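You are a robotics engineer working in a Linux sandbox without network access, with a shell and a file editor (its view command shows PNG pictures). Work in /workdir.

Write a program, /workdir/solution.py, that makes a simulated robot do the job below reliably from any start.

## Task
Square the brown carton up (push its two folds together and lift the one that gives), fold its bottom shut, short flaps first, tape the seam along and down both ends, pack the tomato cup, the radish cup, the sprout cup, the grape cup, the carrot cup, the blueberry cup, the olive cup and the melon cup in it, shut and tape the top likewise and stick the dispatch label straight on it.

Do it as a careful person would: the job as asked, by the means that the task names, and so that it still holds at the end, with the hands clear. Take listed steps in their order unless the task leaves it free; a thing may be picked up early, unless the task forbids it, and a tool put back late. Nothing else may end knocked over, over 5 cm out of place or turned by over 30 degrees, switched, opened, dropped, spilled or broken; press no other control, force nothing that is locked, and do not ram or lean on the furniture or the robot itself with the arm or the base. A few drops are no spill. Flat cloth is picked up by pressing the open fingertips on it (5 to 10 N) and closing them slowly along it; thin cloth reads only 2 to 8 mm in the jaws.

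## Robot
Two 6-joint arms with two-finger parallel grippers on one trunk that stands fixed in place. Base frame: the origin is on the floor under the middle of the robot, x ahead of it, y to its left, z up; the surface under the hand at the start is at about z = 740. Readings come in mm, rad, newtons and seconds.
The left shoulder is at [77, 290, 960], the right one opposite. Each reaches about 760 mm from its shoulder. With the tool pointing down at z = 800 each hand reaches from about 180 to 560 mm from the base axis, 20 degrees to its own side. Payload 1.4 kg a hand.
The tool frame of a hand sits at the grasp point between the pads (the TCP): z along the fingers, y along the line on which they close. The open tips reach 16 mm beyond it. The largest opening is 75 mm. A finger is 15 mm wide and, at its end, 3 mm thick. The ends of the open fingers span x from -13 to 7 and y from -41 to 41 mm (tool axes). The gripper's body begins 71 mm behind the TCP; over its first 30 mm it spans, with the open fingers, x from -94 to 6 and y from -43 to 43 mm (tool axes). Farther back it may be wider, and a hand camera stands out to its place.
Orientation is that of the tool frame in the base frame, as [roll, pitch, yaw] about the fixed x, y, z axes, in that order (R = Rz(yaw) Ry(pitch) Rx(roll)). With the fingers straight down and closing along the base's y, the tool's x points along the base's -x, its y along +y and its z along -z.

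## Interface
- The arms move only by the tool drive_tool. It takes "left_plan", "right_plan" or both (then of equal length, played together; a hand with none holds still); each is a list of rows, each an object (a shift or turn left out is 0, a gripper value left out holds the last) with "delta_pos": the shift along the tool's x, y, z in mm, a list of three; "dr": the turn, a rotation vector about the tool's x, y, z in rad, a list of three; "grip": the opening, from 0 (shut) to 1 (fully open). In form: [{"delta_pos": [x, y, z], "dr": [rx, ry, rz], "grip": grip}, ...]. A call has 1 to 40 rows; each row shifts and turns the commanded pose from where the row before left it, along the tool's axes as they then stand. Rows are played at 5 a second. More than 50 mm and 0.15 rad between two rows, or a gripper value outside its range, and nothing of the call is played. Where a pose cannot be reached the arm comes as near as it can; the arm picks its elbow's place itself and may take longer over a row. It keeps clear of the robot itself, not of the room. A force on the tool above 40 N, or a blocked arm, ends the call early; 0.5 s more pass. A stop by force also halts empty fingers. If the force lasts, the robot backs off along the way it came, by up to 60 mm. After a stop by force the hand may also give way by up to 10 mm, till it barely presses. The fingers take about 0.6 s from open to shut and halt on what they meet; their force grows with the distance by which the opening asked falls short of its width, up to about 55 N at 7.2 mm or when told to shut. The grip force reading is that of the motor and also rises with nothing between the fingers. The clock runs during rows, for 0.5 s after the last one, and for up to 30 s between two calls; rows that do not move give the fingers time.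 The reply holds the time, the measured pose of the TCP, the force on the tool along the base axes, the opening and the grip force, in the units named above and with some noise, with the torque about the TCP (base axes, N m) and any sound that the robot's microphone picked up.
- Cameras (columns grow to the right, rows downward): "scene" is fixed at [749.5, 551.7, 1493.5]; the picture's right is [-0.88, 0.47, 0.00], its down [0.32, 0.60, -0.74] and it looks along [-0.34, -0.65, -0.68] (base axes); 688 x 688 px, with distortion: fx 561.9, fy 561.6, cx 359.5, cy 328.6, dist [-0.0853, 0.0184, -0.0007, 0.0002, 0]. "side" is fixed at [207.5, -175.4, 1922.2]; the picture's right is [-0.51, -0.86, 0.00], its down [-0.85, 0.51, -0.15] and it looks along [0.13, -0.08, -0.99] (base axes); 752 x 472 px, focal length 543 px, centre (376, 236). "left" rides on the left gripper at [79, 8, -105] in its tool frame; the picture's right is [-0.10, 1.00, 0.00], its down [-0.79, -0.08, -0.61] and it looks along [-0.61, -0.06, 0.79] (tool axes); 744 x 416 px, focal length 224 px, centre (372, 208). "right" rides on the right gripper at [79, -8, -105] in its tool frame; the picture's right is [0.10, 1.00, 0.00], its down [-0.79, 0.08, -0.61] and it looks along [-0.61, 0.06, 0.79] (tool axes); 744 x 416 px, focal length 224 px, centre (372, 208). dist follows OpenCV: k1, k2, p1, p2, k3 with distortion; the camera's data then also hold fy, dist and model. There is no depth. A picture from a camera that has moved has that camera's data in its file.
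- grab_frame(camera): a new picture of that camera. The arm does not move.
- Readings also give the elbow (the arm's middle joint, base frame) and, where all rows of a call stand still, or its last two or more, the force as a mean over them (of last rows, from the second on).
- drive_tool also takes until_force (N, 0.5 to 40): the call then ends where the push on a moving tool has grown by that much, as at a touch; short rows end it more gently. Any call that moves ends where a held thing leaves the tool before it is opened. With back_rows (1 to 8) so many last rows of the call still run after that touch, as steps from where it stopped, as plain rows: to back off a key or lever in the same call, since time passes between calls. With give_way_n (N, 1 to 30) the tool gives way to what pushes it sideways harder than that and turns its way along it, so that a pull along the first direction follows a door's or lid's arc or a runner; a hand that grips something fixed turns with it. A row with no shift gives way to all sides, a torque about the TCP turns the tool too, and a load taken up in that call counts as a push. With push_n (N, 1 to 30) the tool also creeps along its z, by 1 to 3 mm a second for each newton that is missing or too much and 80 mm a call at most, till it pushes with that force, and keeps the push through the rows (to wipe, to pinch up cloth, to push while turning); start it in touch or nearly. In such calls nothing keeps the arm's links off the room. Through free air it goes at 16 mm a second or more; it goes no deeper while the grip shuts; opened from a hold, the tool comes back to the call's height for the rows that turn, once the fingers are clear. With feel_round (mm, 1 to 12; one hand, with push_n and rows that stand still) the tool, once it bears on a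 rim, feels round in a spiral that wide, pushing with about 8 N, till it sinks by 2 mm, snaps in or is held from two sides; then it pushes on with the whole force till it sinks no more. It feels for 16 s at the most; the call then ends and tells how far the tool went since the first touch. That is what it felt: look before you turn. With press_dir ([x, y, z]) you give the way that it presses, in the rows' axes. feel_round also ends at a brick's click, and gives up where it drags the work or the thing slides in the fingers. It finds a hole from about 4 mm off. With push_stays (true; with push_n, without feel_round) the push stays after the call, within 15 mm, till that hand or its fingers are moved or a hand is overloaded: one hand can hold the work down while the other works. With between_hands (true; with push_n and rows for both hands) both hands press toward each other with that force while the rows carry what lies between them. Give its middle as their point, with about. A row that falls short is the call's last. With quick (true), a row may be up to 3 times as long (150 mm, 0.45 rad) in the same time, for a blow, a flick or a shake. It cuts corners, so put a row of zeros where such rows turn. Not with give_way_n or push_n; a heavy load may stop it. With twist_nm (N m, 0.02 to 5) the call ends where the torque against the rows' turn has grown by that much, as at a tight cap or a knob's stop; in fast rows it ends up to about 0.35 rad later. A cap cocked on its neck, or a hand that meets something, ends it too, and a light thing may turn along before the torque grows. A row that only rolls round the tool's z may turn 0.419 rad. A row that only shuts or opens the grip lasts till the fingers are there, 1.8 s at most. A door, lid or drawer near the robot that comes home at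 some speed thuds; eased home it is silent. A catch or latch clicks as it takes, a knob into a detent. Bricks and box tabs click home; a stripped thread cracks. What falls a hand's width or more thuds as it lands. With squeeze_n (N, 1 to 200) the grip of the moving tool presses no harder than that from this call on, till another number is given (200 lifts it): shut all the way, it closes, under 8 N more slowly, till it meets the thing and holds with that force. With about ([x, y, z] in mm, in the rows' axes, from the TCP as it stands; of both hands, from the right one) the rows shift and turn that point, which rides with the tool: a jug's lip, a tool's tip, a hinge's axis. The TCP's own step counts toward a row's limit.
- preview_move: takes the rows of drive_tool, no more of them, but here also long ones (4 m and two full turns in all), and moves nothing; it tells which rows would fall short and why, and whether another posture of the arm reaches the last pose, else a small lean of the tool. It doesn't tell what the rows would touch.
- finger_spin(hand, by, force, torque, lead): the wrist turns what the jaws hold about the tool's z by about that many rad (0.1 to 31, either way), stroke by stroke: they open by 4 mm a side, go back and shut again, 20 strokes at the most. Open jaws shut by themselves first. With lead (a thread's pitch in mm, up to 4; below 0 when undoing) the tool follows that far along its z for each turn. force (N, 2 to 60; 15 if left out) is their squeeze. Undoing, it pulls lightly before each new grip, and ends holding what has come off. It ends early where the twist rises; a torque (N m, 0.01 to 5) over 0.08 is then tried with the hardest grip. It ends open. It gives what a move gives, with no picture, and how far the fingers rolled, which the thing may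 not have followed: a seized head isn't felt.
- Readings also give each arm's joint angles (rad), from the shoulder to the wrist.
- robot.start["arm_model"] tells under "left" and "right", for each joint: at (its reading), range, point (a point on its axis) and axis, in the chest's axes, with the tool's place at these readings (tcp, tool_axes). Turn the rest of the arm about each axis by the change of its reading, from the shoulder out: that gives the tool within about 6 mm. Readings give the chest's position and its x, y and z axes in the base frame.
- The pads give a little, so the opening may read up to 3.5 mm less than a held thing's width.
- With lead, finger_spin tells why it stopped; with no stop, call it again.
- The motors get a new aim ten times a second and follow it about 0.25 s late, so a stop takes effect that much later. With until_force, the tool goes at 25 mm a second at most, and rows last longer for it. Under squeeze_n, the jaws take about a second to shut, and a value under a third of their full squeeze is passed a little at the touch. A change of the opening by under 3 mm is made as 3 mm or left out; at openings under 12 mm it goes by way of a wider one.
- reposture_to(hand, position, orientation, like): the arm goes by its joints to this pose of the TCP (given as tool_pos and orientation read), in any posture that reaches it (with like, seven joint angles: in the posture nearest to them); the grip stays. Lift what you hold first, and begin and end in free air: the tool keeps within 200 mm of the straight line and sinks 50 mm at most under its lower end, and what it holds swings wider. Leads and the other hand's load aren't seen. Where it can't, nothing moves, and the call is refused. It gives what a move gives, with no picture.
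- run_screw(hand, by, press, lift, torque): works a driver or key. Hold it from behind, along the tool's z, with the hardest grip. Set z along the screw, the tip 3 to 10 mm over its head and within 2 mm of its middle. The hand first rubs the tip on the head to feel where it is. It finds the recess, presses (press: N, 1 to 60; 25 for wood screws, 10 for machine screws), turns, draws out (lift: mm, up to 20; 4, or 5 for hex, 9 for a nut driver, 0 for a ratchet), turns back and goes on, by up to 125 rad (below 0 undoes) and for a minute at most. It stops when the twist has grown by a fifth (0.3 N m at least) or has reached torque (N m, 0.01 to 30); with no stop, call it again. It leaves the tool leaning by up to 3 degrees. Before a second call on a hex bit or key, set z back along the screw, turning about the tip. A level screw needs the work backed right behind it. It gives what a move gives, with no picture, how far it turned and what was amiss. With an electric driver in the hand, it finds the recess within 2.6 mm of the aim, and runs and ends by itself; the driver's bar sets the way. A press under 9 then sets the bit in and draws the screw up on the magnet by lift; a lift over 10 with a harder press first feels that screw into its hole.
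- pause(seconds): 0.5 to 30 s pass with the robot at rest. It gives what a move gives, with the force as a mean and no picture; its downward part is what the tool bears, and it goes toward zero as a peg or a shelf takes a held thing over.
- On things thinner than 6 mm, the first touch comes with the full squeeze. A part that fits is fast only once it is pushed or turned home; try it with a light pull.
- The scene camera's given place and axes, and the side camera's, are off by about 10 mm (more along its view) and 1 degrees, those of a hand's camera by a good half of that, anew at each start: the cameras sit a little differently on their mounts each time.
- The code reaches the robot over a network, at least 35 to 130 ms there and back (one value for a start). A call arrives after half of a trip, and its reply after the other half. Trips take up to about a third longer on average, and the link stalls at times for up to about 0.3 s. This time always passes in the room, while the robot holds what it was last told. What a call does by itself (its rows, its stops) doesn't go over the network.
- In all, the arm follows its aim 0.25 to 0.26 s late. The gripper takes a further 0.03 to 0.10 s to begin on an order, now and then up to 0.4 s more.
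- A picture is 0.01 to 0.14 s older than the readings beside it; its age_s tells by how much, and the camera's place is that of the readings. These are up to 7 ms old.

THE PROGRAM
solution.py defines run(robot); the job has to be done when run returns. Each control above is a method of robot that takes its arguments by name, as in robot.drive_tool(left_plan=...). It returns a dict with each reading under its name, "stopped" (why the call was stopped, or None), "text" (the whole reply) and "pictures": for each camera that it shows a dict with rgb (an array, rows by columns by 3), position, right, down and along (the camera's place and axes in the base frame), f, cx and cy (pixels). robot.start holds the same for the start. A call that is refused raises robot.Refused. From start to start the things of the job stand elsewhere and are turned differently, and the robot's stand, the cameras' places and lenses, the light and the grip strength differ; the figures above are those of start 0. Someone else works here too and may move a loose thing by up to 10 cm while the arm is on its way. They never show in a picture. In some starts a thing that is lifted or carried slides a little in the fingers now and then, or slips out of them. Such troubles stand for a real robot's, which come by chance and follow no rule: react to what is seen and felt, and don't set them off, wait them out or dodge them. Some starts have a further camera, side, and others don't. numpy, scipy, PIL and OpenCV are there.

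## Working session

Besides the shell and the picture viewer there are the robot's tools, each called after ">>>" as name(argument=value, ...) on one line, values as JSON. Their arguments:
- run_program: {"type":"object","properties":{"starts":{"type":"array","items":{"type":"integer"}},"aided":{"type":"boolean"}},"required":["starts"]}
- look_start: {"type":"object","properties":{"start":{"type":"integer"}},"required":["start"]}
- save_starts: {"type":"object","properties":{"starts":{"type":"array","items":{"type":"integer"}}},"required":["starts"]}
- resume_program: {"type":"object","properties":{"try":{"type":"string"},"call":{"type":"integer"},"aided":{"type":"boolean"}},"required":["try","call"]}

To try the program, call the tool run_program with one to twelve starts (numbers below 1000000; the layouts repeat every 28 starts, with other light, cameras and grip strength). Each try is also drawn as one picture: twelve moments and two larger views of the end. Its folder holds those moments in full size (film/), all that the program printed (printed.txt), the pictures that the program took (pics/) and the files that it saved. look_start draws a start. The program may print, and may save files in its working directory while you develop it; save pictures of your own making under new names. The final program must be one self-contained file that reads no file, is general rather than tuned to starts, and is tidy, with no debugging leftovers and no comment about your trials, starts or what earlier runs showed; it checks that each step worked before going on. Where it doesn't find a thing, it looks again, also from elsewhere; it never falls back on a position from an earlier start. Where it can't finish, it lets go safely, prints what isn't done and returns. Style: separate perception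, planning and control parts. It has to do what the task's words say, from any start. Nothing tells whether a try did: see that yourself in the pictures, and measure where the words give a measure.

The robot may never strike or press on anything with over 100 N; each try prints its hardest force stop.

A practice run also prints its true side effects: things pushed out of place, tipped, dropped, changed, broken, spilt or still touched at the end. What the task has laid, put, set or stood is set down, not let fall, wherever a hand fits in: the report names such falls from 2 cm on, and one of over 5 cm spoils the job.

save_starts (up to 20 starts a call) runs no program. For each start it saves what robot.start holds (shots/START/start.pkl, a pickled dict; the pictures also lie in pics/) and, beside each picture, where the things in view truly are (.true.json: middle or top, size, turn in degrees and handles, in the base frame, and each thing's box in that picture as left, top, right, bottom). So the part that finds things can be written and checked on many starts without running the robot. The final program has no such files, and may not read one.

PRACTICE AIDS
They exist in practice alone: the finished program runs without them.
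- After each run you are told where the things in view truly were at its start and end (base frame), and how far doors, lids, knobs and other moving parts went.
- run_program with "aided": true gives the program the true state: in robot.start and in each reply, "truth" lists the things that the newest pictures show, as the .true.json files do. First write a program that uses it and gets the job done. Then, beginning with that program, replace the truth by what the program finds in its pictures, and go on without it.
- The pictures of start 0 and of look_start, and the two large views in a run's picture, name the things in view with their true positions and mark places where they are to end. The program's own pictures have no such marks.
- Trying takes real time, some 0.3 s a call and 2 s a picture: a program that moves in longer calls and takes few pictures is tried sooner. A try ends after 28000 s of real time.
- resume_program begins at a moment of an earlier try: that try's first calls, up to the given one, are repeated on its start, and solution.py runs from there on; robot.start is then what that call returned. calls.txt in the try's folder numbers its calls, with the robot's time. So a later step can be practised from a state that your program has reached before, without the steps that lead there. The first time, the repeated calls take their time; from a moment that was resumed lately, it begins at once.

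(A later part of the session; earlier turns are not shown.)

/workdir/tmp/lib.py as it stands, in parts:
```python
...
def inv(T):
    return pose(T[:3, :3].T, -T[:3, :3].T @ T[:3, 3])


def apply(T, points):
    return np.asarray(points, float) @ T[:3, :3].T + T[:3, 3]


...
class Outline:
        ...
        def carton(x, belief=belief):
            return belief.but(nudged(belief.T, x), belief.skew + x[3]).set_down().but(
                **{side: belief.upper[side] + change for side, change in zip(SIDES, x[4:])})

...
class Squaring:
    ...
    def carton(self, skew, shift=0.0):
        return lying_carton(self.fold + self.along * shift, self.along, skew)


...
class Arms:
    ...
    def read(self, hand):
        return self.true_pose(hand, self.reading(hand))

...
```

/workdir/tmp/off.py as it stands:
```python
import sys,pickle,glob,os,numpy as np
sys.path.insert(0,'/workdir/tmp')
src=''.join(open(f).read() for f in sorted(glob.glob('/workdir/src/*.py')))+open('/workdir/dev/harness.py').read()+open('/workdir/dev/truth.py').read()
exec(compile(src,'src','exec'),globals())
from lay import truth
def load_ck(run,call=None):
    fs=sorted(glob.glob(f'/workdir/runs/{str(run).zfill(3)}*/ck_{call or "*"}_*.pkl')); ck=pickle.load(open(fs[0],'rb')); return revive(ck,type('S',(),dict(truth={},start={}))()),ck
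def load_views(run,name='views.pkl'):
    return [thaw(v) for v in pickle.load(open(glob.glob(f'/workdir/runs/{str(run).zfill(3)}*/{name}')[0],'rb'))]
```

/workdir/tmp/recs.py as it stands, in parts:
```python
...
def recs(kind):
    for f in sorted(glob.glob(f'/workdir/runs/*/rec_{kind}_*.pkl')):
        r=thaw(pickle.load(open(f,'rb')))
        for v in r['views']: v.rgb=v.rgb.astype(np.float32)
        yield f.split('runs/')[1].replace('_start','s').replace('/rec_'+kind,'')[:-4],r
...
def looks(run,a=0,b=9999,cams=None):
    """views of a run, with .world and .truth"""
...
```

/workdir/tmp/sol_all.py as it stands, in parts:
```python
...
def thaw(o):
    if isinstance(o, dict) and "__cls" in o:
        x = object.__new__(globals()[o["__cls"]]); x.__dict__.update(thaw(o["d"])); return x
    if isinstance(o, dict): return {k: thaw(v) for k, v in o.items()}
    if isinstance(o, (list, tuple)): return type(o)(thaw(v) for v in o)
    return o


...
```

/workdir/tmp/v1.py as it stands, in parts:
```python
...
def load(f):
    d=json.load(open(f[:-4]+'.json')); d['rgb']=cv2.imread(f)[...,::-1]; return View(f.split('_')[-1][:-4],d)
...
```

>>> run_program(starts=[330,333,332,326,313,321,335,336,337,338,340,341], aided=true)

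```text
start 330: the program ran to its end; ended at 1842 s after 908 calls; force stops 0; side effects: none; picture: runs/134_start330/film.png
truly, at the start (base frame, mm): brown carton middle [393.0, 63.0, 742.0], turned -86.0 degrees; tomato cup middle [442.0, 456.0, 770.0], turned 161.0 degrees; brown carton inside top [351.0, 60.0, 828.0], turned -86.0 degrees; radish cup middle [458.0, -539.0, 770.0], turned -125.0 degrees; sprout cup middle [308.0, 353.0, 770.0], turned -139.0 degrees; grape cup middle [743.0, 318.0, 770.0], turned -127.0 degrees; carrot cup middle [571.0, 315.0, 770.0], turned -84.0 degrees; blueberry cup middle [494.0, 286.0, 770.0], turned -88.0 degrees; olive cup middle [412.0, 361.0, 770.0], turned -63.0 degrees; melon cup middle [525.0, 440.0, 770.0], turned -104.0 degrees; dispatch label middle [584.0, -497.0, 815.0], turned -110.0 degrees; brown carton back bottom flap middle [314.0, -113.0, 752.0], turned to 0.0 degrees (shut 90.0, open 0.0); brown carton front bottom flap middle [302.0, 57.0, 742.0], turned to 0.0 degrees (shut 90.0, open 0.0); brown carton left bottom flap middle [303.0, 97.0, 749.0], turned to 0.0 degrees (shut 90.0, open 0.0); brown carton back wall middle [406.0, -106.0, 752.0], turned to 178.0 degrees (shut 90.0, open 0.0); brown carton left wall middle [391.0, 103.0, 749.0], turned to 2.0 degrees (shut 90.0, open 0.0)
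truly, at the end (base frame, mm): brown carton middle [517.0, -79.0, 790.0], turned -84.0 degrees; dispatch label middle [479.0, -85.0, 840.0], turned 6.0 degrees; key fob middle [305.0, -895.0, 748.0], turned -78.0 degrees
truly, parts that move: brown carton back bottom flap turns from 90 (shut) to 0 (open) degrees: 0 at the start, -8.7 to 90.5 on the way, 90 at the end; brown carton front bottom flap turns from 90 (shut) to 0 (open) degrees: 0 at the start, -4.1 to 90.5 on the way, 90 at the end; brown carton left bottom flap turns from 90 (shut) to 0 (open) degrees: 0 at the start, 0 to 157.1 on the way, 89.7 at the end; brown carton back wall turns from 90 (shut) to 0 (open) degrees: 178 at the start, 45 to 178 on the way, 89.5 at the end; brown carton left wall turns from 90 (shut) to 0 (open) degrees: 2 at the start, 2 to 120.1 on the way, 90.5 at the end; brown carton left top flap turns from 90 (shut) to 0 (open) degrees: 0 at the start, -1.2 to 107.3 on the way, 89.8 at the end; brown carton front top flap turns from 90 (shut) to 0 (open) degrees: 0 at the start, -0.3 to 90.3 on the way, 90.1 at the end; brown carton back top flap turns from 90 (shut) to 0 (open) degrees: 0 at the start, -5 to 90.3 on the way, 90.1 at the end
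[survey 59] [ready_gun 79] [square_up 140] [stand_up 154] [seal_bottom 329] [turn_over 358] [pack 636] [seal_top 855] [gun_back 872] [label 908]

start 333: the program ran to its end; ended at 1888 s after 940 calls; force stops 0; side effects: none; picture: runs/134_start333/film.png
truly, at the start (base frame, mm): brown carton middle [335.0, 65.0, 742.0], turned -90.0 degrees; tomato cup middle [381.0, 431.0, 770.0], turned 19.0 degrees; brown carton inside top [293.0, 65.0, 828.0], turned -90.0 degrees; radish cup middle [293.0, -537.0, 770.0], turned -82.0 degrees; sprout cup middle [617.0, 391.0, 770.0], turned 42.0 degrees; grape cup middle [260.0, 422.0, 770.0], turned -88.0 degrees; carrot cup middle [526.0, 4.0, 770.0], turned -138.0 degrees; blueberry cup middle [301.0, 349.0, 770.0], turned 2.0 degrees; olive cup middle [518.0, 248.0, 770.0], turned 38.0 degrees; melon cup middle [528.0, 404.0, 770.0], turned -70.0 degrees; dispatch label middle [410.0, -475.0, 815.0], turned -90.0 degrees; red tape gun middle [354.0, -341.0, 769.0], turned 10.0 degrees; label feeder middle [436.0, -475.0, 777.0], turned -90.0 degrees; brown carton left bottom flap middle [248.0, 105.0, 749.0], turned to 0.0 degrees (shut 90.0, open 0.0); brown carton left wall middle [335.0, 105.0, 749.0], turned to 2.0 degrees (shut 90.0, open 0.0); brown carton left top flap middle [422.0, 105.0, 749.0], turned to 0.0 degrees (shut 90.0, open 0.0)
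truly, at the end (base frame, mm): brown carton middle [520.0, -81.0, 790.0], turned -85.0 degrees; dispatch label middle [476.0, -78.0, 840.0], turned 5.0 degrees; label feeder middle [437.0, -475.0, 777.0], turned -90.0 degrees; red tape gun middle [348.0, -341.0, 769.0], turned 10.0 degrees; key fob middle [205.0, -895.0, 748.0], turned -78.0 degrees
truly, parts that move: brown carton left bottom flap turns from 90 (shut) to 0 (open) degrees: 0 at the start, 0 to 155.2 on the way, 89.7 at the end; brown carton left wall turns from 90 (shut) to 0 (open) degrees: 2 at the start, 2 to 118 on the way, 90.8 at the end; brown carton left top flap turns from 90 (shut) to 0 (open) degrees: 0 at the start, -1.5 to 107.3 on the way, 89.7 at the end; brown carton right wall turns from 90 (shut) to 0 (open) degrees: 2 at the start, 2 to 135 on the way, 90.8 at the end; brown carton right bottom flap turns from 90 (shut) to 0 (open) degrees: -0 at the start, -0 to 153.7 on the way, 89.8 at the end; brown carton right top flap turns from 90 (shut) to 0 (open) degrees: -0 at the start, -0 to 107.3 on the way, 89.7 at the end; brown carton front bottom flap turns from 90 (shut) to 0 (open) degrees: 0 at the start, -2 to 90.5 on the way, 90 at the end; brown carton front top flap turns from 90 (shut) to 0 (open) degrees: 0 at the start, -1.5 to 90.3 on the way, 90 at the end
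[survey 58] [ready_gun 126] [square_up 208] [stand_up 222] [seal_bottom 401] [turn_over 430] [pack 650] [seal_top 886] [gun_back 904] [label 940]

start 332: the program ran to its end; ended at 2177 s after 1103 calls; force stops 0; side effects: none; picture: runs/134_start332/film.png
truly, at the start (base frame, mm): brown carton middle [407.0, 48.0, 742.0], turned -60.0 degrees; tomato cup middle [353.0, 432.0, 770.0], turned 45.0 degrees; brown carton inside top [371.0, 27.0, 828.0], turned -60.0 degrees; radish cup middle [468.0, -488.0, 770.0], turned -143.0 degrees; sprout cup middle [564.0, 212.0, 770.0], turned 168.0 degrees; grape cup middle [337.0, 256.0, 770.0], turned 166.0 degrees; carrot cup middle [431.0, 304.0, 770.0], turned 104.0 degrees; blueberry cup middle [467.0, 402.0, 770.0], turned -117.0 degrees; olive cup middle [641.0, 322.0, 770.0], turned 132.0 degrees; melon cup middle [672.0, 421.0, 770.0], turned 118.0 degrees; dispatch label middle [618.0, -502.0, 815.0], turned -82.0 degrees; brown carton front bottom flap middle [328.0, 2.0, 742.0], turned to 0.0 degrees (shut 90.0, open 0.0); brown carton left bottom flap middle [311.0, 39.0, 749.0], turned to 0.0 degrees (shut 90.0, open 0.0); brown carton left wall middle [387.0, 82.0, 749.0], turned to 2.0 degrees (shut 90.0, open 0.0); brown carton left top flap middle [463.0, 126.0, 749.0], turned to 0.0 degrees (shut 90.0, open 0.0); brown carton back bottom flap middle [412.0, -145.0, 752.0], turned to 0.0 degrees (shut 90.0, open 0.0)
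truly, at the end (base frame, mm): brown carton middle [517.0, -79.0, 790.0], turned -83.0 degrees; dispatch label middle [476.0, -83.0, 840.0], turned 7.0 degrees; key fob middle [305.0, -895.0, 748.0], turned -78.0 degrees
truly, parts that move: brown carton front bottom flap turns from 90 (shut) to 0 (open) degrees: 0 at the start, -0.4 to 90.6 on the way, 90 at the end; brown carton left bottom flap turns from 90 (shut) to 0 (open) degrees: 0 at the start, 0 to 156.3 on the way, 89.7 at the end; brown carton left wall turns from 90 (shut) to 0 (open) degrees: 2 at the start, 2 to 117.8 on the way, 90.1 at the end; brown carton left top flap turns from 90 (shut) to 0 (open) degrees: 0 at the start, -1 to 107.2 on the way, 89.8 at the end; brown carton back bottom flap turns from 90 (shut) to 0 (open) degrees: 0 at the start, -8.4 to 90.7 on the way, 90 at the end; brown carton right bottom flap turns from 90 (shut) to 0 (open) degrees: -0 at the start, -0 to 156.1 on the way, 89.7 at the end; brown carton front top flap turns from 90 (shut) to 0 (open) degrees: 0 at the start, 0 to 90.3 on the way, 90.1 at the end; brown carton back wall turns from 90 (shut) to 0 (open) degrees: 178 at the start, 45 to 178 on the way, 89.9 at the end
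[survey 58] [ready_gun 95] [square_up 200] [stand_up 214] Trouble: the tape gun has slid in the fingers
[seal_bottom 444] [turn_over 473] 489 1040.0 lift_cup:2574    stopped in row 4 (left hand): the held thing left the tool; 
Trouble: the tomato has slipped out of the left hand
Trouble: the blueberry cup is not to be seen
[pack 822] [seal_top 1048] [gun_back 1065] [label 1103]

start 326: the program ran to its end; ended at 1240 s after 597 calls; force stops 0; side effects: none; picture: runs/134_start326/film.png
truly, at the start (base frame, mm): brown carton middle [462.0, 56.0, 742.0], turned -74.0 degrees; tomato cup middle [362.0, 299.0, 770.0], turned -41.0 degrees; brown carton inside top [422.0, 45.0, 828.0], turned -74.0 degrees; radish cup middle [415.0, -525.0, 770.0], turned -127.0 degrees; sprout cup middle [702.0, 201.0, 770.0], turned 4.0 degrees; grape cup middle [732.0, 292.0, 770.0], turned -109.0 degrees; carrot cup middle [450.0, 278.0, 770.0], turned 97.0 degrees; blueberry cup middle [346.0, 421.0, 770.0], turned 170.0 degrees; olive cup middle [524.0, 346.0, 770.0], turned -179.0 degrees; melon cup middle [573.0, 510.0, 770.0], turned -83.0 degrees; dispatch label middle [615.0, -490.0, 815.0], turned -100.0 degrees; brown carton front bottom flap middle [375.0, 31.0, 742.0], turned to 0.0 degrees (shut 90.0, open 0.0); brown carton left bottom flap middle [367.0, 71.0, 749.0], turned to 0.0 degrees (shut 90.0, open 0.0); brown carton back bottom flap middle [421.0, -132.0, 752.0], turned to 0.0 degrees (shut 90.0, open 0.0); brown carton left wall middle [452.0, 95.0, 749.0], turned to 2.0 degrees (shut 90.0, open 0.0); brown carton back wall middle [509.0, -107.0, 752.0], turned to 178.0 degrees (shut 90.0, open 0.0)
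truly, at the end (base frame, mm): brown carton middle [336.0, 33.0, 790.0], turned 92.0 degrees; tomato cup middle [467.0, 121.0, 777.0], turned 105.0 degrees; brown carton inside top [423.0, 35.0, 748.0], turned 92.0 degrees; radish cup middle [364.0, 124.0, 777.0], turned -17.0 degrees; sprout cup middle [484.0, -62.0, 777.0], turned -64.0 degrees; grape cup middle [368.0, -65.0, 777.0], turned 151.0 degrees; carrot cup middle [426.0, 65.0, 776.0], turned -97.0 degrees; blueberry cup middle [346.0, 421.0, 770.0], turned 170.0 degrees; olive cup middle [524.0, 346.0, 770.0], turned -179.0 degrees; melon cup middle [573.0, 510.0, 770.0], turned -83.0 degrees; dispatch label middle [615.0, -490.0, 815.0], turned -100.0 degrees; brown carton front top flap middle [335.0, 33.0, 881.0], turned to -1.4 degrees (shut 90.0, open 0.0); brown carton left top flap middle [427.0, -94.0, 877.0], turned to 0.9 degrees (shut 90.0, open 0.0); brown carton back top flap middle [511.0, 32.0, 881.0], turned to -1.4 degrees (shut 90.0, open 0.0); brown carton right top flap middle [420.0, 159.0, 877.0], turned to -0.0 degrees (shut 90.0, open 0.0); brown carton left wall middle [427.0, -94.0, 790.0], turned to 92.0 degrees (shut 90.0, open 0.0)
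truly, parts that move: brown carton front bottom flap turns from 90 (shut) to 0 (open) degrees: 0 at the start, -6.5 to 90.6 on the way, 90.1 at the end; brown carton left bottom flap turns from 90 (shut) to 0 (open) degrees: 0 at the start, 0 to 151.6 on the way, 89.9 at the end; brown carton back bottom flap turns from 90 (shut) to 0 (open) degrees: 0 at the start, -9.1 to 90.4 on the way, 90 at the end; brown carton left wall turns from 90 (shut) to 0 (open) degrees: 2 at the start, 2 to 119.1 on the way, 92 at the end; brown carton back wall turns from 90 (shut) to 0 (open) degrees: 178 at the start, 45 to 178 on the way, 88 at the end; brown carton left top flap turns from 90 (shut) to 0 (open) degrees: 0 at the start, 0 to 2.5 on the way, 0.9 at the end; brown carton front top flap turns from 90 (shut) to 0 (open) degrees: 0 at the start, -1.5 to 1.3 on the way, -1.4 at the end; brown carton right bottom flap turns from 90 (shut) to 0 (open) degrees: -0 at the start, -0 to 158.5 on the way, 89.9 at the end
[survey 58] [ready_gun 91] [square_up 174] [stand_up 188] [seal_bottom 364] [turn_over 419] FAILED in pack call 597 the carrot cup leaves no room for the others

start 313: the program ran to its end; ended at 1329 s after 613 calls; force stops 2, the hardest at 41 N; side effects: none; picture: runs/134_start313/film.png
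truly, at the start (base frame, mm): brown carton middle [366.0, 56.0, 742.0], turned -105.0 degrees; tomato cup middle [211.0, 199.0, 770.0], turned -89.0 degrees; brown carton inside top [326.0, 67.0, 828.0], turned -105.0 degrees; radish cup middle [240.0, -665.0, 770.0], turned -138.0 degrees; sprout cup middle [317.0, 260.0, 770.0], turned 127.0 degrees; grape cup middle [232.0, 356.0, 770.0], turned 128.0 degrees; carrot cup middle [565.0, -40.0, 770.0], turned -180.0 degrees; blueberry cup middle [604.0, 282.0, 770.0], turned 138.0 degrees; olive cup middle [500.0, 235.0, 770.0], turned 29.0 degrees; melon cup middle [632.0, 164.0, 770.0], turned 107.0 degrees; dispatch label middle [388.0, -623.0, 815.0], turned -72.0 degrees; brown carton back bottom flap middle [234.0, -84.0, 752.0], turned to 0.0 degrees (shut 90.0, open 0.0); brown carton back wall middle [322.0, -108.0, 752.0], turned to 178.0 degrees (shut 90.0, open 0.0); brown carton left bottom flap middle [292.0, 118.0, 749.0], turned to 0.0 degrees (shut 90.0, open 0.0); brown carton left wall middle [377.0, 95.0, 749.0], turned to 2.0 degrees (shut 90.0, open 0.0); brown carton front bottom flap middle [278.0, 80.0, 742.0], turned to 0.0 degrees (shut 90.0, open 0.0)
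truly, at the end (base frame, mm): brown carton middle [307.0, 40.0, 790.0], turned 85.0 degrees; tomato cup middle [458.0, 114.0, 777.0], turned 130.0 degrees; brown carton inside top [393.0, 33.0, 748.0], turned 85.0 degrees; radish cup middle [345.0, 129.0, 777.0], turned 11.0 degrees; sprout cup middle [441.0, -72.0, 777.0], turned 130.0 degrees; grape cup middle [328.0, -61.0, 777.0], turned 90.0 degrees; carrot cup middle [404.0, 62.0, 776.0], turned 141.0 degrees; blueberry cup middle [604.0, 282.0, 770.0], turned 138.0 degrees; olive cup middle [474.0, 301.0, 770.0], turned 67.0 degrees; melon cup middle [632.0, 164.0, 770.0], turned 107.0 degrees; dispatch label middle [388.0, -623.0, 815.0], turned -72.0 degrees; brown carton front top flap middle [307.0, 40.0, 881.0], turned to -0.2 degrees (shut 90.0, open 0.0); brown carton left top flap middle [383.0, -96.0, 877.0], turned to 0.9 degrees (shut 90.0, open 0.0); brown carton back top flap middle [479.0, 20.0, 881.0], turned to 1.2 degrees (shut 90.0, open 0.0); brown carton right top flap middle [403.0, 157.0, 877.0], turned to -0.3 degrees (shut 90.0, open 0.0); brown carton left wall middle [383.0, -96.0, 790.0], turned to 91.9 degrees (shut 90.0, open 0.0)
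truly, parts that move: brown carton back bottom flap turns from 90 (shut) to 0 (open) degrees: 0 at the start, -10.3 to 90.4 on the way, 90.1 at the end; brown carton back wall turns from 90 (shut) to 0 (open) degrees: 178 at the start, 45 to 178 on the way, 88.1 at the end; brown carton left bottom flap turns from 90 (shut) to 0 (open) degrees: 0 at the start, 0 to 151.5 on the way, 89.9 at the end; brown carton left wall turns from 90 (shut) to 0 (open) degrees: 2 at the start, 2 to 120 on the way, 91.9 at the end; brown carton front bottom flap turns from 90 (shut) to 0 (open) degrees: 0 at the start, -5.7 to 90.5 on the way, 90.1 at the end; brown carton back top flap turns from 90 (shut) to 0 (open) degrees: 0 at the start, -2.7 to 4.6 on the way, 1.2 at the end; brown carton left top flap turns from 90 (shut) to 0 (open) degrees: 0 at the start, 0 to 2.8 on the way, 0.9 at the end; brown carton front top flap turns from 90 (shut) to 0 (open) degrees: 0 at the start, -10.3 to 1.2 on the way, -0.2 at the end
[survey 58] [ready_gun 107] [square_up 192] [stand_up 206] [seal_bottom 384] [turn_over 413] 597 1294.5 reach_into_car:2 stopped in row 10 (left hand): the force on the tool passed 
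Trouble: stopped in row 10 (left hand): the force on the tool passed its limit at 41 N (the readings are from after the stop)
607 1318.8 reach_into_car:2 stopped in row 11 (left hand): the force on the tool passed 
Trouble: stopped in row 11 (left hand): the force on the tool passed its limit at 40 N (the readings are from after the stop)
FAILED in pack call 613 the carrot cup leaves no room for the others

start 321: the program ran to its end; ended at 2004 s after 984 calls; force stops 0; side effects: none; picture: runs/134_start321/film.png
truly, at the start (base frame, mm): brown carton middle [335.0, 65.0, 742.0], turned -90.0 degrees; tomato cup middle [226.0, 351.0, 770.0], turned -24.0 degrees; brown carton inside top [293.0, 65.0, 828.0], turned -90.0 degrees; radish cup middle [275.0, -515.0, 770.0], turned 91.0 degrees; sprout cup middle [516.0, 184.0, 770.0], turned -35.0 degrees; grape cup middle [370.0, 261.0, 770.0], turned -164.0 degrees; carrot cup middle [389.0, 447.0, 770.0], turned -98.0 degrees; blueberry cup middle [536.0, 405.0, 770.0], turned -48.0 degrees; olive cup middle [553.0, 101.0, 770.0], turned 94.0 degrees; melon cup middle [624.0, 394.0, 770.0], turned -179.0 degrees; dispatch label middle [410.0, -475.0, 815.0], turned -90.0 degrees; red tape gun middle [354.0, -341.0, 769.0], turned 10.0 degrees; label feeder middle [436.0, -475.0, 777.0], turned -90.0 degrees; brown carton right wall middle [335.0, -145.0, 745.0], turned to 2.0 degrees (shut 90.0, open 0.0); brown carton right bottom flap middle [248.0, -145.0, 745.0], turned to -0.0 degrees (shut 90.0, open 0.0); brown carton right top flap middle [422.0, -145.0, 745.0], turned to -0.0 degrees (shut 90.0, open 0.0)
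truly, at the end (base frame, mm): brown carton middle [521.0, -75.0, 790.0], turned -86.0 degrees; dispatch label middle [477.0, -75.0, 840.0], turned 3.0 degrees; label feeder middle [436.0, -475.0, 777.0], turned -90.0 degrees; red tape gun middle [356.0, -344.0, 769.0], turned 10.0 degrees; key fob middle [205.0, -895.0, 748.0], turned -78.0 degrees
truly, parts that move: brown carton right wall turns from 90 (shut) to 0 (open) degrees: 2 at the start, 2 to 135 on the way, 90.9 at the end; brown carton right bottom flap turns from 90 (shut) to 0 (open) degrees: -0 at the start, -0 to 154.4 on the way, 89.7 at the end; brown carton right top flap turns from 90 (shut) to 0 (open) degrees: -0 at the start, -0 to 107.3 on the way, 89.8 at the end; brown carton left wall turns from 90 (shut) to 0 (open) degrees: 2 at the start, 2 to 120.1 on the way, 90.9 at the end; brown carton left bottom flap turns from 90 (shut) to 0 (open) degrees: 0 at the start, 0 to 154.8 on the way, 89.7 at the end; brown carton left top flap turns from 90 (shut) to 0 (open) degrees: 0 at the start, -0.9 to 107.3 on the way, 89.8 at the end; brown carton front bottom flap turns from 90 (shut) to 0 (open) degrees: 0 at the start, -5.2 to 90.5 on the way, 90 at the end; brown carton front top flap turns from 90 (shut) to 0 (open) degrees: 0 at the start, 0 to 90.3 on the way, 90 at the end
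[survey 58] [ready_gun 135] [square_up 218] [stand_up 232] [seal_bottom 412] [turn_over 441] 466 983.2 lower_into_car:26 stopped in row 9 (left hand): the held thing left the tool; 
Trouble: the tomato has slipped out of the left hand
[pack 693] [seal_top 928] [gun_back 946] [label 984]

start 335: the program ran to its end; ended at 2068 s after 1016 calls; force stops 0; side effects: none; picture: runs/134_start335/film.png
truly, at the start (base frame, mm): brown carton middle [485.0, 65.0, 742.0], turned -90.0 degrees; tomato cup middle [512.0, 360.0, 770.0], turned 21.0 degrees; brown carton inside top [443.0, 65.0, 828.0], turned -90.0 degrees; radish cup middle [437.0, -541.0, 770.0], turned -98.0 degrees; sprout cup middle [500.0, 260.0, 770.0], turned -146.0 degrees; grape cup middle [400.0, 428.0, 770.0], turned 27.0 degrees; carrot cup middle [585.0, 452.0, 770.0], turned -112.0 degrees; blueberry cup middle [787.0, 260.0, 770.0], turned 28.0 degrees; olive cup middle [684.0, 235.0, 770.0], turned -126.0 degrees; melon cup middle [708.0, 75.0, 770.0], turned 73.0 degrees; dispatch label middle [560.0, -475.0, 815.0], turned -90.0 degrees; brown carton back bottom flap middle [394.0, -105.0, 752.0], turned to 0.0 degrees (shut 90.0, open 0.0); brown carton front bottom flap middle [394.0, 65.0, 742.0], turned to 0.0 degrees (shut 90.0, open 0.0); brown carton left bottom flap middle [398.0, 105.0, 749.0], turned to 0.0 degrees (shut 90.0, open 0.0); brown carton back wall middle [485.0, -105.0, 752.0], turned to 178.0 degrees (shut 90.0, open 0.0); brown carton left wall middle [485.0, 105.0, 749.0], turned to 2.0 degrees (shut 90.0, open 0.0)
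truly, at the end (base frame, mm): brown carton middle [521.0, -70.0, 790.0], turned -86.0 degrees; dispatch label middle [478.0, -69.0, 840.0], turned 5.0 degrees
truly, parts that move: brown carton back bottom flap turns from 90 (shut) to 0 (open) degrees: 0 at the start, -9.5 to 90.4 on the way, 90 at the end; brown carton front bottom flap turns from 90 (shut) to 0 (open) degrees: 0 at the start, -4.4 to 90.6 on the way, 90 at the end; brown carton left bottom flap turns from 90 (shut) to 0 (open) degrees: 0 at the start, 0 to 149.4 on the way, 89.7 at the end; brown carton back wall turns from 90 (shut) to 0 (open) degrees: 178 at the start, 45 to 178 on the way, 89.3 at the end; brown carton left wall turns from 90 (shut) to 0 (open) degrees: 2 at the start, 2 to 122.1 on the way, 90.7 at the end; brown carton left top flap turns from 90 (shut) to 0 (open) degrees: 0 at the start, -1.8 to 107.3 on the way, 89.8 at the end; brown carton front top flap turns from 90 (shut) to 0 (open) degrees: 0 at the start, 0 to 90.3 on the way, 90 at the end; brown carton right bottom flap turns from 90 (shut) to 0 (open) degrees: -0 at the start, -0 to 158.1 on the way, 89.7 at the end
[survey 58] [ready_gun 93] [square_up 175] [stand_up 189] [seal_bottom 367] [turn_over 396] 447 979.6 lift_cup:2574     stopped in row 4 (right hand): the held thing left the tool;
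Trouble: the radish has slipped out of the right hand
629 1278.3 leave_cup:2591   stopped in row 7 (left hand): the held thing left the tool; 
Trouble: the olive has slipped out of the left hand
[pack 730] [seal_top 963] [gun_back 980] [label 1016]

start 336: the program ran to its end; ended at 1971 s after 984 calls; force stops 0; side effects: none; picture: runs/134_start336/film.png
truly, at the start (base frame, mm): brown carton middle [383.0, -72.0, 742.0], turned -83.0 degrees; tomato cup middle [296.0, 189.0, 770.0], turned -66.0 degrees; brown carton inside top [341.0, -78.0, 828.0], turned -83.0 degrees; radish cup middle [264.0, -635.0, 770.0], turned -117.0 degrees; sprout cup middle [413.0, 146.0, 770.0], turned 91.0 degrees; grape cup middle [600.0, 62.0, 770.0], turned -28.0 degrees; carrot cup middle [525.0, 180.0, 770.0], turned 127.0 degrees; blueberry cup middle [469.0, 275.0, 770.0], turned 0.0 degrees; olive cup middle [655.0, 269.0, 770.0], turned -64.0 degrees; melon cup middle [579.0, -77.0, 770.0], turned 51.0 degrees; dispatch label middle [388.0, -591.0, 815.0], turned -86.0 degrees; brown carton back bottom flap middle [314.0, -252.0, 752.0], turned to 0.0 degrees (shut 90.0, open 0.0); brown carton back wall middle [405.0, -241.0, 752.0], turned to 178.0 degrees (shut 90.0, open 0.0); brown carton right bottom flap middle [323.0, -292.0, 745.0], turned to -0.0 degrees (shut 90.0, open 0.0); brown carton right wall middle [410.0, -281.0, 745.0], turned to 2.0 degrees (shut 90.0, open 0.0); brown carton front bottom flap middle [292.0, -84.0, 742.0], turned to 0.0 degrees (shut 90.0, open 0.0)
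truly, at the end (base frame, mm): brown carton middle [507.0, -79.0, 790.0], turned -82.0 degrees; dispatch label middle [466.0, -84.0, 840.0], turned 8.0 degrees; label feeder middle [414.0, -589.0, 777.0], turned -86.0 degrees; red tape gun middle [395.0, -442.0, 769.0], turned 10.0 degrees
truly, parts that move: brown carton back bottom flap turns from 90 (shut) to 0 (open) degrees: 0 at the start, -10 to 90.4 on the way, 90 at the end; brown carton back wall turns from 90 (shut) to 0 (open) degrees: 178 at the start, 45 to 178 on the way, 89.4 at the end; brown carton right bottom flap turns from 90 (shut) to 0 (open) degrees: -0 at the start, -0 to 158 on the way, 89.7 at the end; brown carton right wall turns from 90 (shut) to 0 (open) degrees: 2 at the start, 2 to 135 on the way, 90.6 at the end; brown carton front bottom flap turns from 90 (shut) to 0 (open) degrees: 0 at the start, -1.5 to 90.6 on the way, 90.1 at the end; brown carton left wall turns from 90 (shut) to 0 (open) degrees: 2 at the start, 2 to 116.7 on the way, 90.6 at the end; brown carton left bottom flap turns from 90 (shut) to 0 (open) degrees: 0 at the start, 0 to 155 on the way, 89.7 at the end; brown carton left top flap turns from 90 (shut) to 0 (open) degrees: 0 at the start, -2.3 to 107.3 on the way, 89.8 at the end
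[survey 59] 153 312.0 lift_gun:2719     stopped in row 5 (right hand): the held thing left the tool;
Trouble: the tape gun has slipped out of the right hand
[ready_gun 172] [square_up 254] [stand_up 268] [seal_bottom 446] [turn_over 475] [pack 705] [seal_top 928] [gun_back 946] [label 984]

start 337: the program ran to its end; ended at 1968 s after 1026 calls; force stops 0; side effects: none; picture: runs/134_start337/film.png
truly, at the start (base frame, mm): brown carton middle [335.0, -35.0, 742.0], turned -90.0 degrees; tomato cup middle [284.0, 150.0, 770.0], turned 17.0 degrees; brown carton inside top [293.0, -35.0, 828.0], turned -90.0 degrees; radish cup middle [228.0, -645.0, 770.0], turned -120.0 degrees; sprout cup middle [343.0, 353.0, 770.0], turned -64.0 degrees; grape cup middle [508.0, 279.0, 770.0], turned 29.0 degrees; carrot cup middle [512.0, -65.0, 770.0], turned -14.0 degrees; blueberry cup middle [619.0, 201.0, 770.0], turned -165.0 degrees; olive cup middle [591.0, 297.0, 770.0], turned 170.0 degrees; melon cup middle [578.0, 90.0, 770.0], turned -9.0 degrees; dispatch label middle [410.0, -575.0, 815.0], turned -90.0 degrees; brown carton back wall middle [335.0, -205.0, 752.0], turned to 178.0 degrees (shut 90.0, open 0.0); brown carton back bottom flap middle [244.0, -205.0, 752.0], turned to 0.0 degrees (shut 90.0, open 0.0); brown carton right wall middle [335.0, -245.0, 745.0], turned to 2.0 degrees (shut 90.0, open 0.0); brown carton right bottom flap middle [248.0, -245.0, 745.0], turned to -0.0 degrees (shut 90.0, open 0.0); brown carton back top flap middle [426.0, -205.0, 752.0], turned to 0.0 degrees (shut 90.0, open 0.0)
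truly, at the end (base frame, mm): brown carton middle [525.0, -86.0, 790.0], turned -85.0 degrees; dispatch label middle [482.0, -89.0, 840.0], turned 5.0 degrees; red tape gun middle [351.0, -440.0, 769.0], turned 11.0 degrees; label feeder middle [436.0, -575.0, 777.0], turned -90.0 degrees
truly, parts that move: brown carton back wall turns from 90 (shut) to 0 (open) degrees: 178 at the start, 45 to 178 on the way, 90.8 at the end; brown carton back bottom flap turns from 90 (shut) to 0 (open) degrees: 0 at the start, -9.7 to 90.4 on the way, 90 at the end; brown carton right wall turns from 90 (shut) to 0 (open) degrees: 2 at the start, 2 to 135 on the way, 89.2 at the end; brown carton right bottom flap turns from 90 (shut) to 0 (open) degrees: -0 at the start, -0 to 153.3 on the way, 89.7 at the end; brown carton back top flap turns from 90 (shut) to 0 (open) degrees: 0 at the start, -4.9 to 90.3 on the way, 90 at the end; brown carton left wall turns from 90 (shut) to 0 (open) degrees: 2 at the start, 2 to 121 on the way, 89.2 at the end; brown carton left bottom flap turns from 90 (shut) to 0 (open) degrees: 0 at the start, 0 to 155.1 on the way, 89.7 at the end; brown carton left top flap turns from 90 (shut) to 0 (open) degrees: 0 at the start, -0.2 to 107.1 on the way, 89.7 at the end
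[survey 58] [ready_gun 122] [square_up 207] [stand_up 221] [seal_bottom 400] [turn_over 429] [pack 711] Trouble: the tape gun has slid in the fingers
[seal_top 971] [gun_back 989] [label 1026]

start 338: the program ran to its end; ended at 1995 s after 978 calls; force stops 0; side effects: none; picture: runs/134_start338/film.png
truly, at the start (base frame, mm): brown carton middle [335.0, -28.0, 742.0], turned -81.0 degrees; tomato cup middle [340.0, 334.0, 770.0], turned -17.0 degrees; brown carton inside top [293.0, -35.0, 828.0], turned -81.0 degrees; radish cup middle [353.0, -586.0, 770.0], turned -72.0 degrees; sprout cup middle [217.0, 186.0, 770.0], turned 101.0 degrees; grape cup middle [202.0, 384.0, 770.0], turned 81.0 degrees; carrot cup middle [437.0, 227.0, 770.0], turned 170.0 degrees; blueberry cup middle [577.0, 217.0, 770.0], turned -52.0 degrees; olive cup middle [496.0, 330.0, 770.0], turned -179.0 degrees; melon cup middle [512.0, 57.0, 770.0], turned -152.0 degrees; dispatch label middle [473.0, -536.0, 815.0], turned -94.0 degrees; brown carton front bottom flap middle [245.0, -42.0, 742.0], turned to 0.0 degrees (shut 90.0, open 0.0); brown carton left bottom flap middle [242.0, -2.0, 749.0], turned to 0.0 degrees (shut 90.0, open 0.0); brown carton left wall middle [329.0, 12.0, 749.0], turned to 2.0 degrees (shut 90.0, open 0.0); brown carton back bottom flap middle [271.0, -210.0, 752.0], turned to 0.0 degrees (shut 90.0, open 0.0); brown carton back wall middle [361.0, -196.0, 752.0], turned to 178.0 degrees (shut 90.0, open 0.0)
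truly, at the end (base frame, mm): brown carton middle [521.0, -77.0, 790.0], turned -84.0 degrees; dispatch label middle [482.0, -79.0, 840.0], turned 5.0 degrees; red tape gun middle [353.0, -392.0, 769.0], turned 10.0 degrees; label feeder middle [499.0, -537.0, 777.0], turned -94.0 degrees
truly, parts that move: brown carton front bottom flap turns from 90 (shut) to 0 (open) degrees: 0 at the start, -4 to 90.5 on the way, 90 at the end; brown carton left bottom flap turns from 90 (shut) to 0 (open) degrees: 0 at the start, 0 to 152.8 on the way, 89.7 at the end; brown carton left wall turns from 90 (shut) to 0 (open) degrees: 2 at the start, 2 to 119 on the way, 89.2 at the end; brown carton back bottom flap turns from 90 (shut) to 0 (open) degrees: 0 at the start, -9.5 to 90.3 on the way, 90 at the end; brown carton back wall turns from 90 (shut) to 0 (open) degrees: 178 at the start, 45 to 178 on the way, 90.8 at the end; brown carton left top flap turns from 90 (shut) to 0 (open) degrees: 0 at the start, -0.6 to 107.3 on the way, 89.7 at the end; brown carton front top flap turns from 90 (shut) to 0 (open) degrees: 0 at the start, 0 to 90.3 on the way, 90 at the end; brown carton back top flap turns from 90 (shut) to 0 (open) degrees: 0 at the start, -4 to 90.3 on the way, 90 at the end
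[survey 58] [ready_gun 106] [square_up 189] [stand_up 203] [seal_bottom 381] [turn_over 410] [pack 699] [seal_top 923] [gun_back 941] [label 978]

start 340: the program ran to its end; ended at 1954 s after 962 calls; force stops 0; side effects: none; picture: runs/134_start340/film.png
truly, at the start (base frame, mm): brown carton middle [372.0, 69.0, 742.0], turned -72.0 degrees; tomato cup middle [337.0, 268.0, 770.0], turned -91.0 degrees; brown carton inside top [332.0, 56.0, 828.0], turned -72.0 degrees; radish cup middle [393.0, -614.0, 770.0], turned 80.0 degrees; sprout cup middle [598.0, 48.0, 770.0], turned 148.0 degrees; grape cup middle [428.0, 282.0, 770.0], turned -70.0 degrees; carrot cup middle [594.0, 182.0, 770.0], turned 6.0 degrees; blueberry cup middle [533.0, 268.0, 770.0], turned -3.0 degrees; olive cup middle [632.0, -93.0, 770.0], turned 164.0 degrees; melon cup middle [515.0, 412.0, 770.0], turned 177.0 degrees; dispatch label middle [522.0, -605.0, 815.0], turned -103.0 degrees; brown carton back bottom flap middle [339.0, -121.0, 752.0], turned to 0.0 degrees (shut 90.0, open 0.0); brown carton back wall middle [426.0, -92.0, 752.0], turned to 178.0 degrees (shut 90.0, open 0.0); brown carton front bottom flap middle [286.0, 40.0, 742.0], turned to 0.0 degrees (shut 90.0, open 0.0); brown carton left bottom flap middle [277.0, 80.0, 749.0], turned to 0.0 degrees (shut 90.0, open 0.0); brown carton back top flap middle [512.0, -64.0, 752.0], turned to 0.0 degrees (shut 90.0, open 0.0)
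truly, at the end (base frame, mm): brown carton middle [519.0, -75.0, 790.0], turned -83.0 degrees; dispatch label middle [477.0, -74.0, 840.0], turned 7.0 degrees; red tape gun middle [454.0, -446.0, 769.0], turned 10.0 degrees
truly, parts that move: brown carton back bottom flap turns from 90 (shut) to 0 (open) degrees: 0 at the start, -9.2 to 90.4 on the way, 90 at the end; brown carton back wall turns from 90 (shut) to 0 (open) degrees: 178 at the start, 45 to 178 on the way, 89.4 at the end; brown carton front bottom flap turns from 90 (shut) to 0 (open) degrees: 0 at the start, -4.5 to 90.6 on the way, 90 at the end; brown carton left bottom flap turns from 90 (shut) to 0 (open) degrees: 0 at the start, 0 to 156.8 on the way, 89.7 at the end; brown carton back top flap turns from 90 (shut) to 0 (open) degrees: 0 at the start, -2.8 to 90.3 on the way, 90 at the end; brown carton left wall turns from 90 (shut) to 0 (open) degrees: 2 at the start, 2 to 117.4 on the way, 90.6 at the end; brown carton left top flap turns from 90 (shut) to 0 (open) degrees: 0 at the start, -1.5 to 107.3 on the way, 89.8 at the end; brown carton front top flap turns from 90 (shut) to 0 (open) degrees: 0 at the start, 0 to 90.3 on the way, 90 at the end
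[survey 58] [ready_gun 137] [square_up 220] [stand_up 234] [seal_bottom 412] [turn_over 441] [pack 684] [seal_top 905] [gun_back 924] [label 962]

start 341: the program ran to its end; ended at 1327 s after 648 calls; force stops 0; side effects: none; picture: runs/134_start341/film.png
truly, at the start (base frame, mm): tomato cup middle [211.0, 199.0, 770.0], turned -89.0 degrees; brown carton inside top [325.0, 68.0, 828.0], turned -105.0 degrees; radish cup middle [240.0, -665.0, 770.0], turned -138.0 degrees; sprout cup middle [317.0, 260.0, 770.0], turned 127.0 degrees; grape cup middle [232.0, 356.0, 770.0], turned 128.0 degrees; carrot cup middle [565.0, -39.0, 770.0], turned -180.0 degrees; blueberry cup middle [604.0, 282.0, 770.0], turned 138.0 degrees; olive cup middle [500.0, 235.0, 770.0], turned 29.0 degrees; melon cup middle [632.0, 164.0, 770.0], turned 107.0 degrees; dispatch label middle [389.0, -623.0, 815.0], turned -72.0 degrees; brown carton back wall middle [322.0, -107.0, 752.0], turned to 178.0 degrees (shut 90.0, open 0.0); brown carton right wall middle [311.0, -146.0, 745.0], turned to 2.0 degrees (shut 90.0, open 0.0); brown carton back bottom flap middle [234.0, -84.0, 752.0], turned to 0.0 degrees (shut 90.0, open 0.0); brown carton right bottom flap middle [227.0, -123.0, 745.0], turned to -0.0 degrees (shut 90.0, open 0.0); brown carton back top flap middle [410.0, -131.0, 752.0], turned to 0.0 degrees (shut 90.0, open 0.0); brown carton left bottom flap middle [292.0, 118.0, 749.0], turned to 0.0 degrees (shut 90.0, open 0.0)
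truly, at the end (base frame, mm): brown carton middle [327.0, 45.0, 790.0], turned 97.0 degrees; tomato cup middle [450.0, 143.0, 777.0], turned 132.0 degrees; brown carton inside top [414.0, 55.0, 748.0], turned 97.0 degrees; radish cup middle [347.0, 139.0, 777.0], turned 26.0 degrees; sprout cup middle [480.0, -40.0, 777.0], turned 140.0 degrees; grape cup middle [368.0, -49.0, 777.0], turned 161.0 degrees; carrot cup middle [419.0, 84.0, 776.0], turned 59.0 degrees; blueberry cup middle [604.0, 282.0, 770.0], turned 138.0 degrees; olive cup middle [503.0, 274.0, 770.0], turned 34.0 degrees; melon cup middle [632.0, 164.0, 770.0], turned 107.0 degrees; dispatch label middle [389.0, -623.0, 815.0], turned -72.0 degrees; brown carton front top flap middle [343.0, 47.0, 878.0], turned to 21.7 degrees (shut 90.0, open 0.0); brown carton back top flap middle [500.0, 61.0, 881.0], turned to 1.2 degrees (shut 90.0, open 0.0); brown carton left top flap middle [429.0, -74.0, 877.0], turned to -1.4 degrees (shut 90.0, open 0.0); brown carton right top flap middle [399.0, 179.0, 877.0], turned to 0.7 degrees (shut 90.0, open 0.0); brown carton left wall middle [429.0, -73.0, 790.0], turned to 91.5 degrees (shut 90.0, open 0.0)
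truly, parts that move: brown carton back wall turns from 90 (shut) to 0 (open) degrees: 178 at the start, 45 to 178 on the way, 88.5 at the end; brown carton right wall turns from 90 (shut) to 0 (open) degrees: 2 at the start, 2 to 135 on the way, 91.5 at the end; brown carton back bottom flap turns from 90 (shut) to 0 (open) degrees: 0 at the start, -10.7 to 90.5 on the way, 90.1 at the end; brown carton right bottom flap turns from 90 (shut) to 0 (open) degrees: -0 at the start, -0 to 155.7 on the way, 90 at the end; brown carton back top flap turns from 90 (shut) to 0 (open) degrees: 0 at the start, -5.3 to 5.7 on the way, 1.2 at the end; brown carton left bottom flap turns from 90 (shut) to 0 (open) degrees: 0 at the start, 0 to 154.1 on the way, 89.9 at the end; brown carton right top flap turns from 90 (shut) to 0 (open) degrees: -0 at the start, -0 to 0.8 on the way, 0.7 at the end; brown carton left wall turns from 90 (shut) to 0 (open) degrees: 2 at the start, 2 to 119.1 on the way, 91.5 at the end
[survey 58] [ready_gun 107] [square_up 190] [stand_up 204] [seal_bottom 383] [turn_over 412] 530 1115.4 lift_cup:2574    stopped in row 4 (left hand): the held thing left the tool; 
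Trouble: the grape has slipped out of the left hand
FAILED in pack call 648 the carrot cup leaves no room for the others
```

```bash
cd /workdir && cat src/*.py > tmp/lib.py && cat > tmp/q2.py <<'EOF'
exec(open('/workdir/tmp/recs.py').read())
for run in sorted(glob.glob('/workdir/runs/134_*')+glob.glob('/workdir/runs/132_*')+glob.glob('/workdir/runs/126_*')):
    rs=[]
    with open(run+'/looks.pkl','rb') as f:
        while True:
            try: rs.append(pickle.load(f))
            except EOFError: break
    out={}
    for r in rs:
        r=thaw(r); w=r['world']
        if w.packed and r['view']['camera']=='left':
            n=w.packed[-1]; t=r['view']['truth'].get(n+' cup')
            if t and n not in out and n in('carrot','melon'):
                Ti=inv(w.carton.T); p=apply(Ti,w.cups[n])[:2]
                out[n]='%4.0f %3.0f err %3.0f %3.0f tilt %2d'%(*p,*(apply(Ti,np.array(t['centre']))[:2]-p),t['tilt'])
    print(run[-12:],' | '.join('%s %s'%(n[:3],out[n]) for n in out))
EOF
python3 tmp/q2.py; sed -n 1,60p src/30_body.py
```

```text
126_start310 car  -52   1 err  -1   4 tilt  0 | mel   47   1 err -10   0 tilt 10
126_start312 car  -52   0 err   2   1 tilt  0 | mel   51  -1 err   0   2 tilt  0
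126_start313 car  -48  -1 err   2   0 tilt  0 | mel   48  -0 err  -2  -2 tilt  0
126_start314 car  -49   0 err  -2   1 tilt  0 | mel   48  -2 err   0  -2 tilt  0
126_start315 car  -48  -2 err   3   1 tilt  0 | mel   48   1 err  -1  -2 tilt  0
126_start316 car  -54   0 err   4   1 tilt  0 | mel   51   2 err   1  -1 tilt  0
126_start317 
126_start318 
126_start319 car  -51  -1 err  -2  -0 tilt  0 | mel   48  -0 err  -3  -1 tilt  0
126_start320 car  -54  -0 err   3   2 tilt  0 | mel   49  -2 err  -5  -1 tilt  0
126_start321 car  -49  -2 err   1   1 tilt  0 | mel   48   0 err  -1  -0 tilt  0
126_start322 car  -53  -0 err   2   2 tilt  0 | mel   48   1 err  -2   0 tilt  0
132_start323 car  -54   0 err   1  -1 tilt  0 | mel   50  -4 err  -1  -2 tilt  0
132_start324 car  -50  -1 err   1   1 tilt  0 | mel   49   0 err   1   1 tilt  0
132_start325 car  -52   0 err  -1   3 tilt  0 | mel   49  -0 err  -2   2 tilt  0
132_start326 car  -50  -1 err   1   0 tilt  0 | mel   53  -1 err  -2   0 tilt  0
132_start327 car  -51  -0 err   2   1 tilt  0 | mel   49  -0 err  -3  -1 tilt  0
132_start328 car  -53   1 err   3  -0 tilt  0 | mel   48   0 err  -0  -1 tilt  0
132_start329 car  -52   0 err   1   2 tilt  0 | mel   50   1 err   2   3 tilt  0
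132_start330 car  -50   0 err  15   3 tilt 10
132_start331 car  -54   0 err   4   1 tilt  0 | mel   49  -1 err   1   0 tilt  0
132_start332 car  -49  -1 err   2   1 tilt  0 | mel   49   1 err  -3   0 tilt  0
132_start333 car  -49  -2 err   1   5 tilt  0 | mel   49   1 err  -3   4 tilt  0
132_start334 car  -50   0 err   0   1 tilt  0 | mel   49   2 err  -3  -0 tilt  0
134_start313 car  -47  -1 err  11  -1 tilt  9
134_start321 car  -48   0 err   3   1 tilt  0 | mel   46   2 err   1  -1 tilt  0
134_start326 car  -48  -1 err  12  -1 tilt  8
134_start330 car  -50  -1 err  -1  -0 tilt  0 | mel   50   2 err   0  -2 tilt  0
134_start332 car  -54   0 err   2   0 tilt  0 | mel   50  -1 err  -3   2 tilt  0
134_start333 car  -50  -1 err   1   1 tilt  0 | mel   49   0 err  -0   1 tilt  0
134_start335 car  -52  -1 err   3   0 tilt  0 | mel   51   3 err   1  -0 tilt  0
134_start336 car  -48   0 err  -0   1 tilt  0 | mel   47   0 err  -2   0 tilt  0
134_start337 car  -53   0 err   1   4 tilt  0 | mel   53   2 err  -3   3 tilt  0
134_start338 car  -48   0 err  -1   1 tilt  0 | mel   49   1 err  -2  -1 tilt  0
134_start340 car  -53   1 err   1  -1 tilt  0 | mel   49   2 err  -1   2 tilt  0
134_start341 car  -43  -1 err   8  -2 tilt  9


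# ======================================================= models: the robot

TABLE = 740.0
TIP = vec(-3, 0, 16)
FULL_OPENING = 75.0
CAMERA_IN_TOOL = {"left": vec(79, 8, -105), "right": vec(79, -8, -105)}
FINGER_BALLS = np.array([[-3, 1, 12, 4.5], [-5, 2, 3, 9], [-5, 4, -12, 11], [-24, 3, -14, 9], [-6, 8, -32, 13],
                         [-27, 7, -34, 12], [-48, 5, -36, 10], [-6, 15, -58, 16], [-34, 15, -58, 16],
                         [-60, 14, -58, 16], [-83, 14, -62, 16]], float)
FINGER_EDGES = np.vstack([np.linspace([x0, y0, 16], [x1, y1, -57], 11) for x0, x1 in ((-12, -96), (-5, -45), (2, 5))
                          for y0, y1 in ((0, 0), (3.5, 27))])
FINGERTIPS = [0, 1, len(FINGER_BALLS), len(FINGER_BALLS) + 1]
FINGER_ENDS = [k + n for n in (0, len(FINGER_BALLS)) for k in range(4)]
FINGERS = list(range(2 * len(FINGER_BALLS)))
PALM_BALLS = np.array([[-12, 26, -84, 20], [-12, -26, -84, 20], [-76, 26, -84, 20], [-76, -26, -84, 20],
                       [-44, 18, -92, 28], [-44, -18, -92, 28], [-44, 0, -128, 35], [-44, 0, -166, 36],
                       [12, 0, -98, 14], [38, 0, -101, 9], [57, 0, -103, 9]], float)
LINK_MARGINS = vec(10, 10, 10, 10, 16, 28, 28, 28, 8, 8, 8)


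def box(T, half):
    return T, np.asarray(half, float), False


def drum(T, radius, half_height):
    return T, vec(radius, radius, half_height), True


def lowest(shape):
    T, half, is_round = shape
    drops = np.abs(T[2, :3]) * half
    return T[2, 3] - (norm(drops[:2]) if is_round else drops[:2].sum()) - drops[2]


def hand_balls(hand, opening):
    """Balls (x, y, z, radius) that cover a hand, in its tool frame; the fingers' balls come first."""
    one = FINGER_BALLS + vec(0, opening / 2, 0, 0)
    return np.vstack([one, one * vec(1, -1, 1, 1), PALM_BALLS, np.append(CAMERA_IN_TOOL[hand], 20)])


def close_hand(hand, opening):
    """Like hand_balls, for tight places: the fingers as points on their edges."""
    one = np.pad(FINGER_EDGES + Y * opening / 2, ((0, 0), (0, 1)))
    return np.vstack([one, one * vec(1, -1, 1, 1), hand_balls(hand, opening)[len(FINGERS):]])


def placed(T, balls):
    return np.column_stack([apply(T, balls[:, :3]), balls[:, 3]])


def arm_balls(kin, q, tool_balls):
    """Balls that cover the hand (first) and the moving links of an arm."""
    links = kin.chain(q)
    shoulder, elbow, pitch = (apply(links[k], kin.points[k + 1]) for k in range(3))
    wrist = apply(links[3], kin.wrist0)
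    motor = wrist + 1.4 * (apply(links[3], kin.points[4]) - wrist)
    along = unit(pitch - elbow)
    knee = elbow + 14 * along + 56 * cross(along, links[0][:3, :3] @ kin.side0)
```

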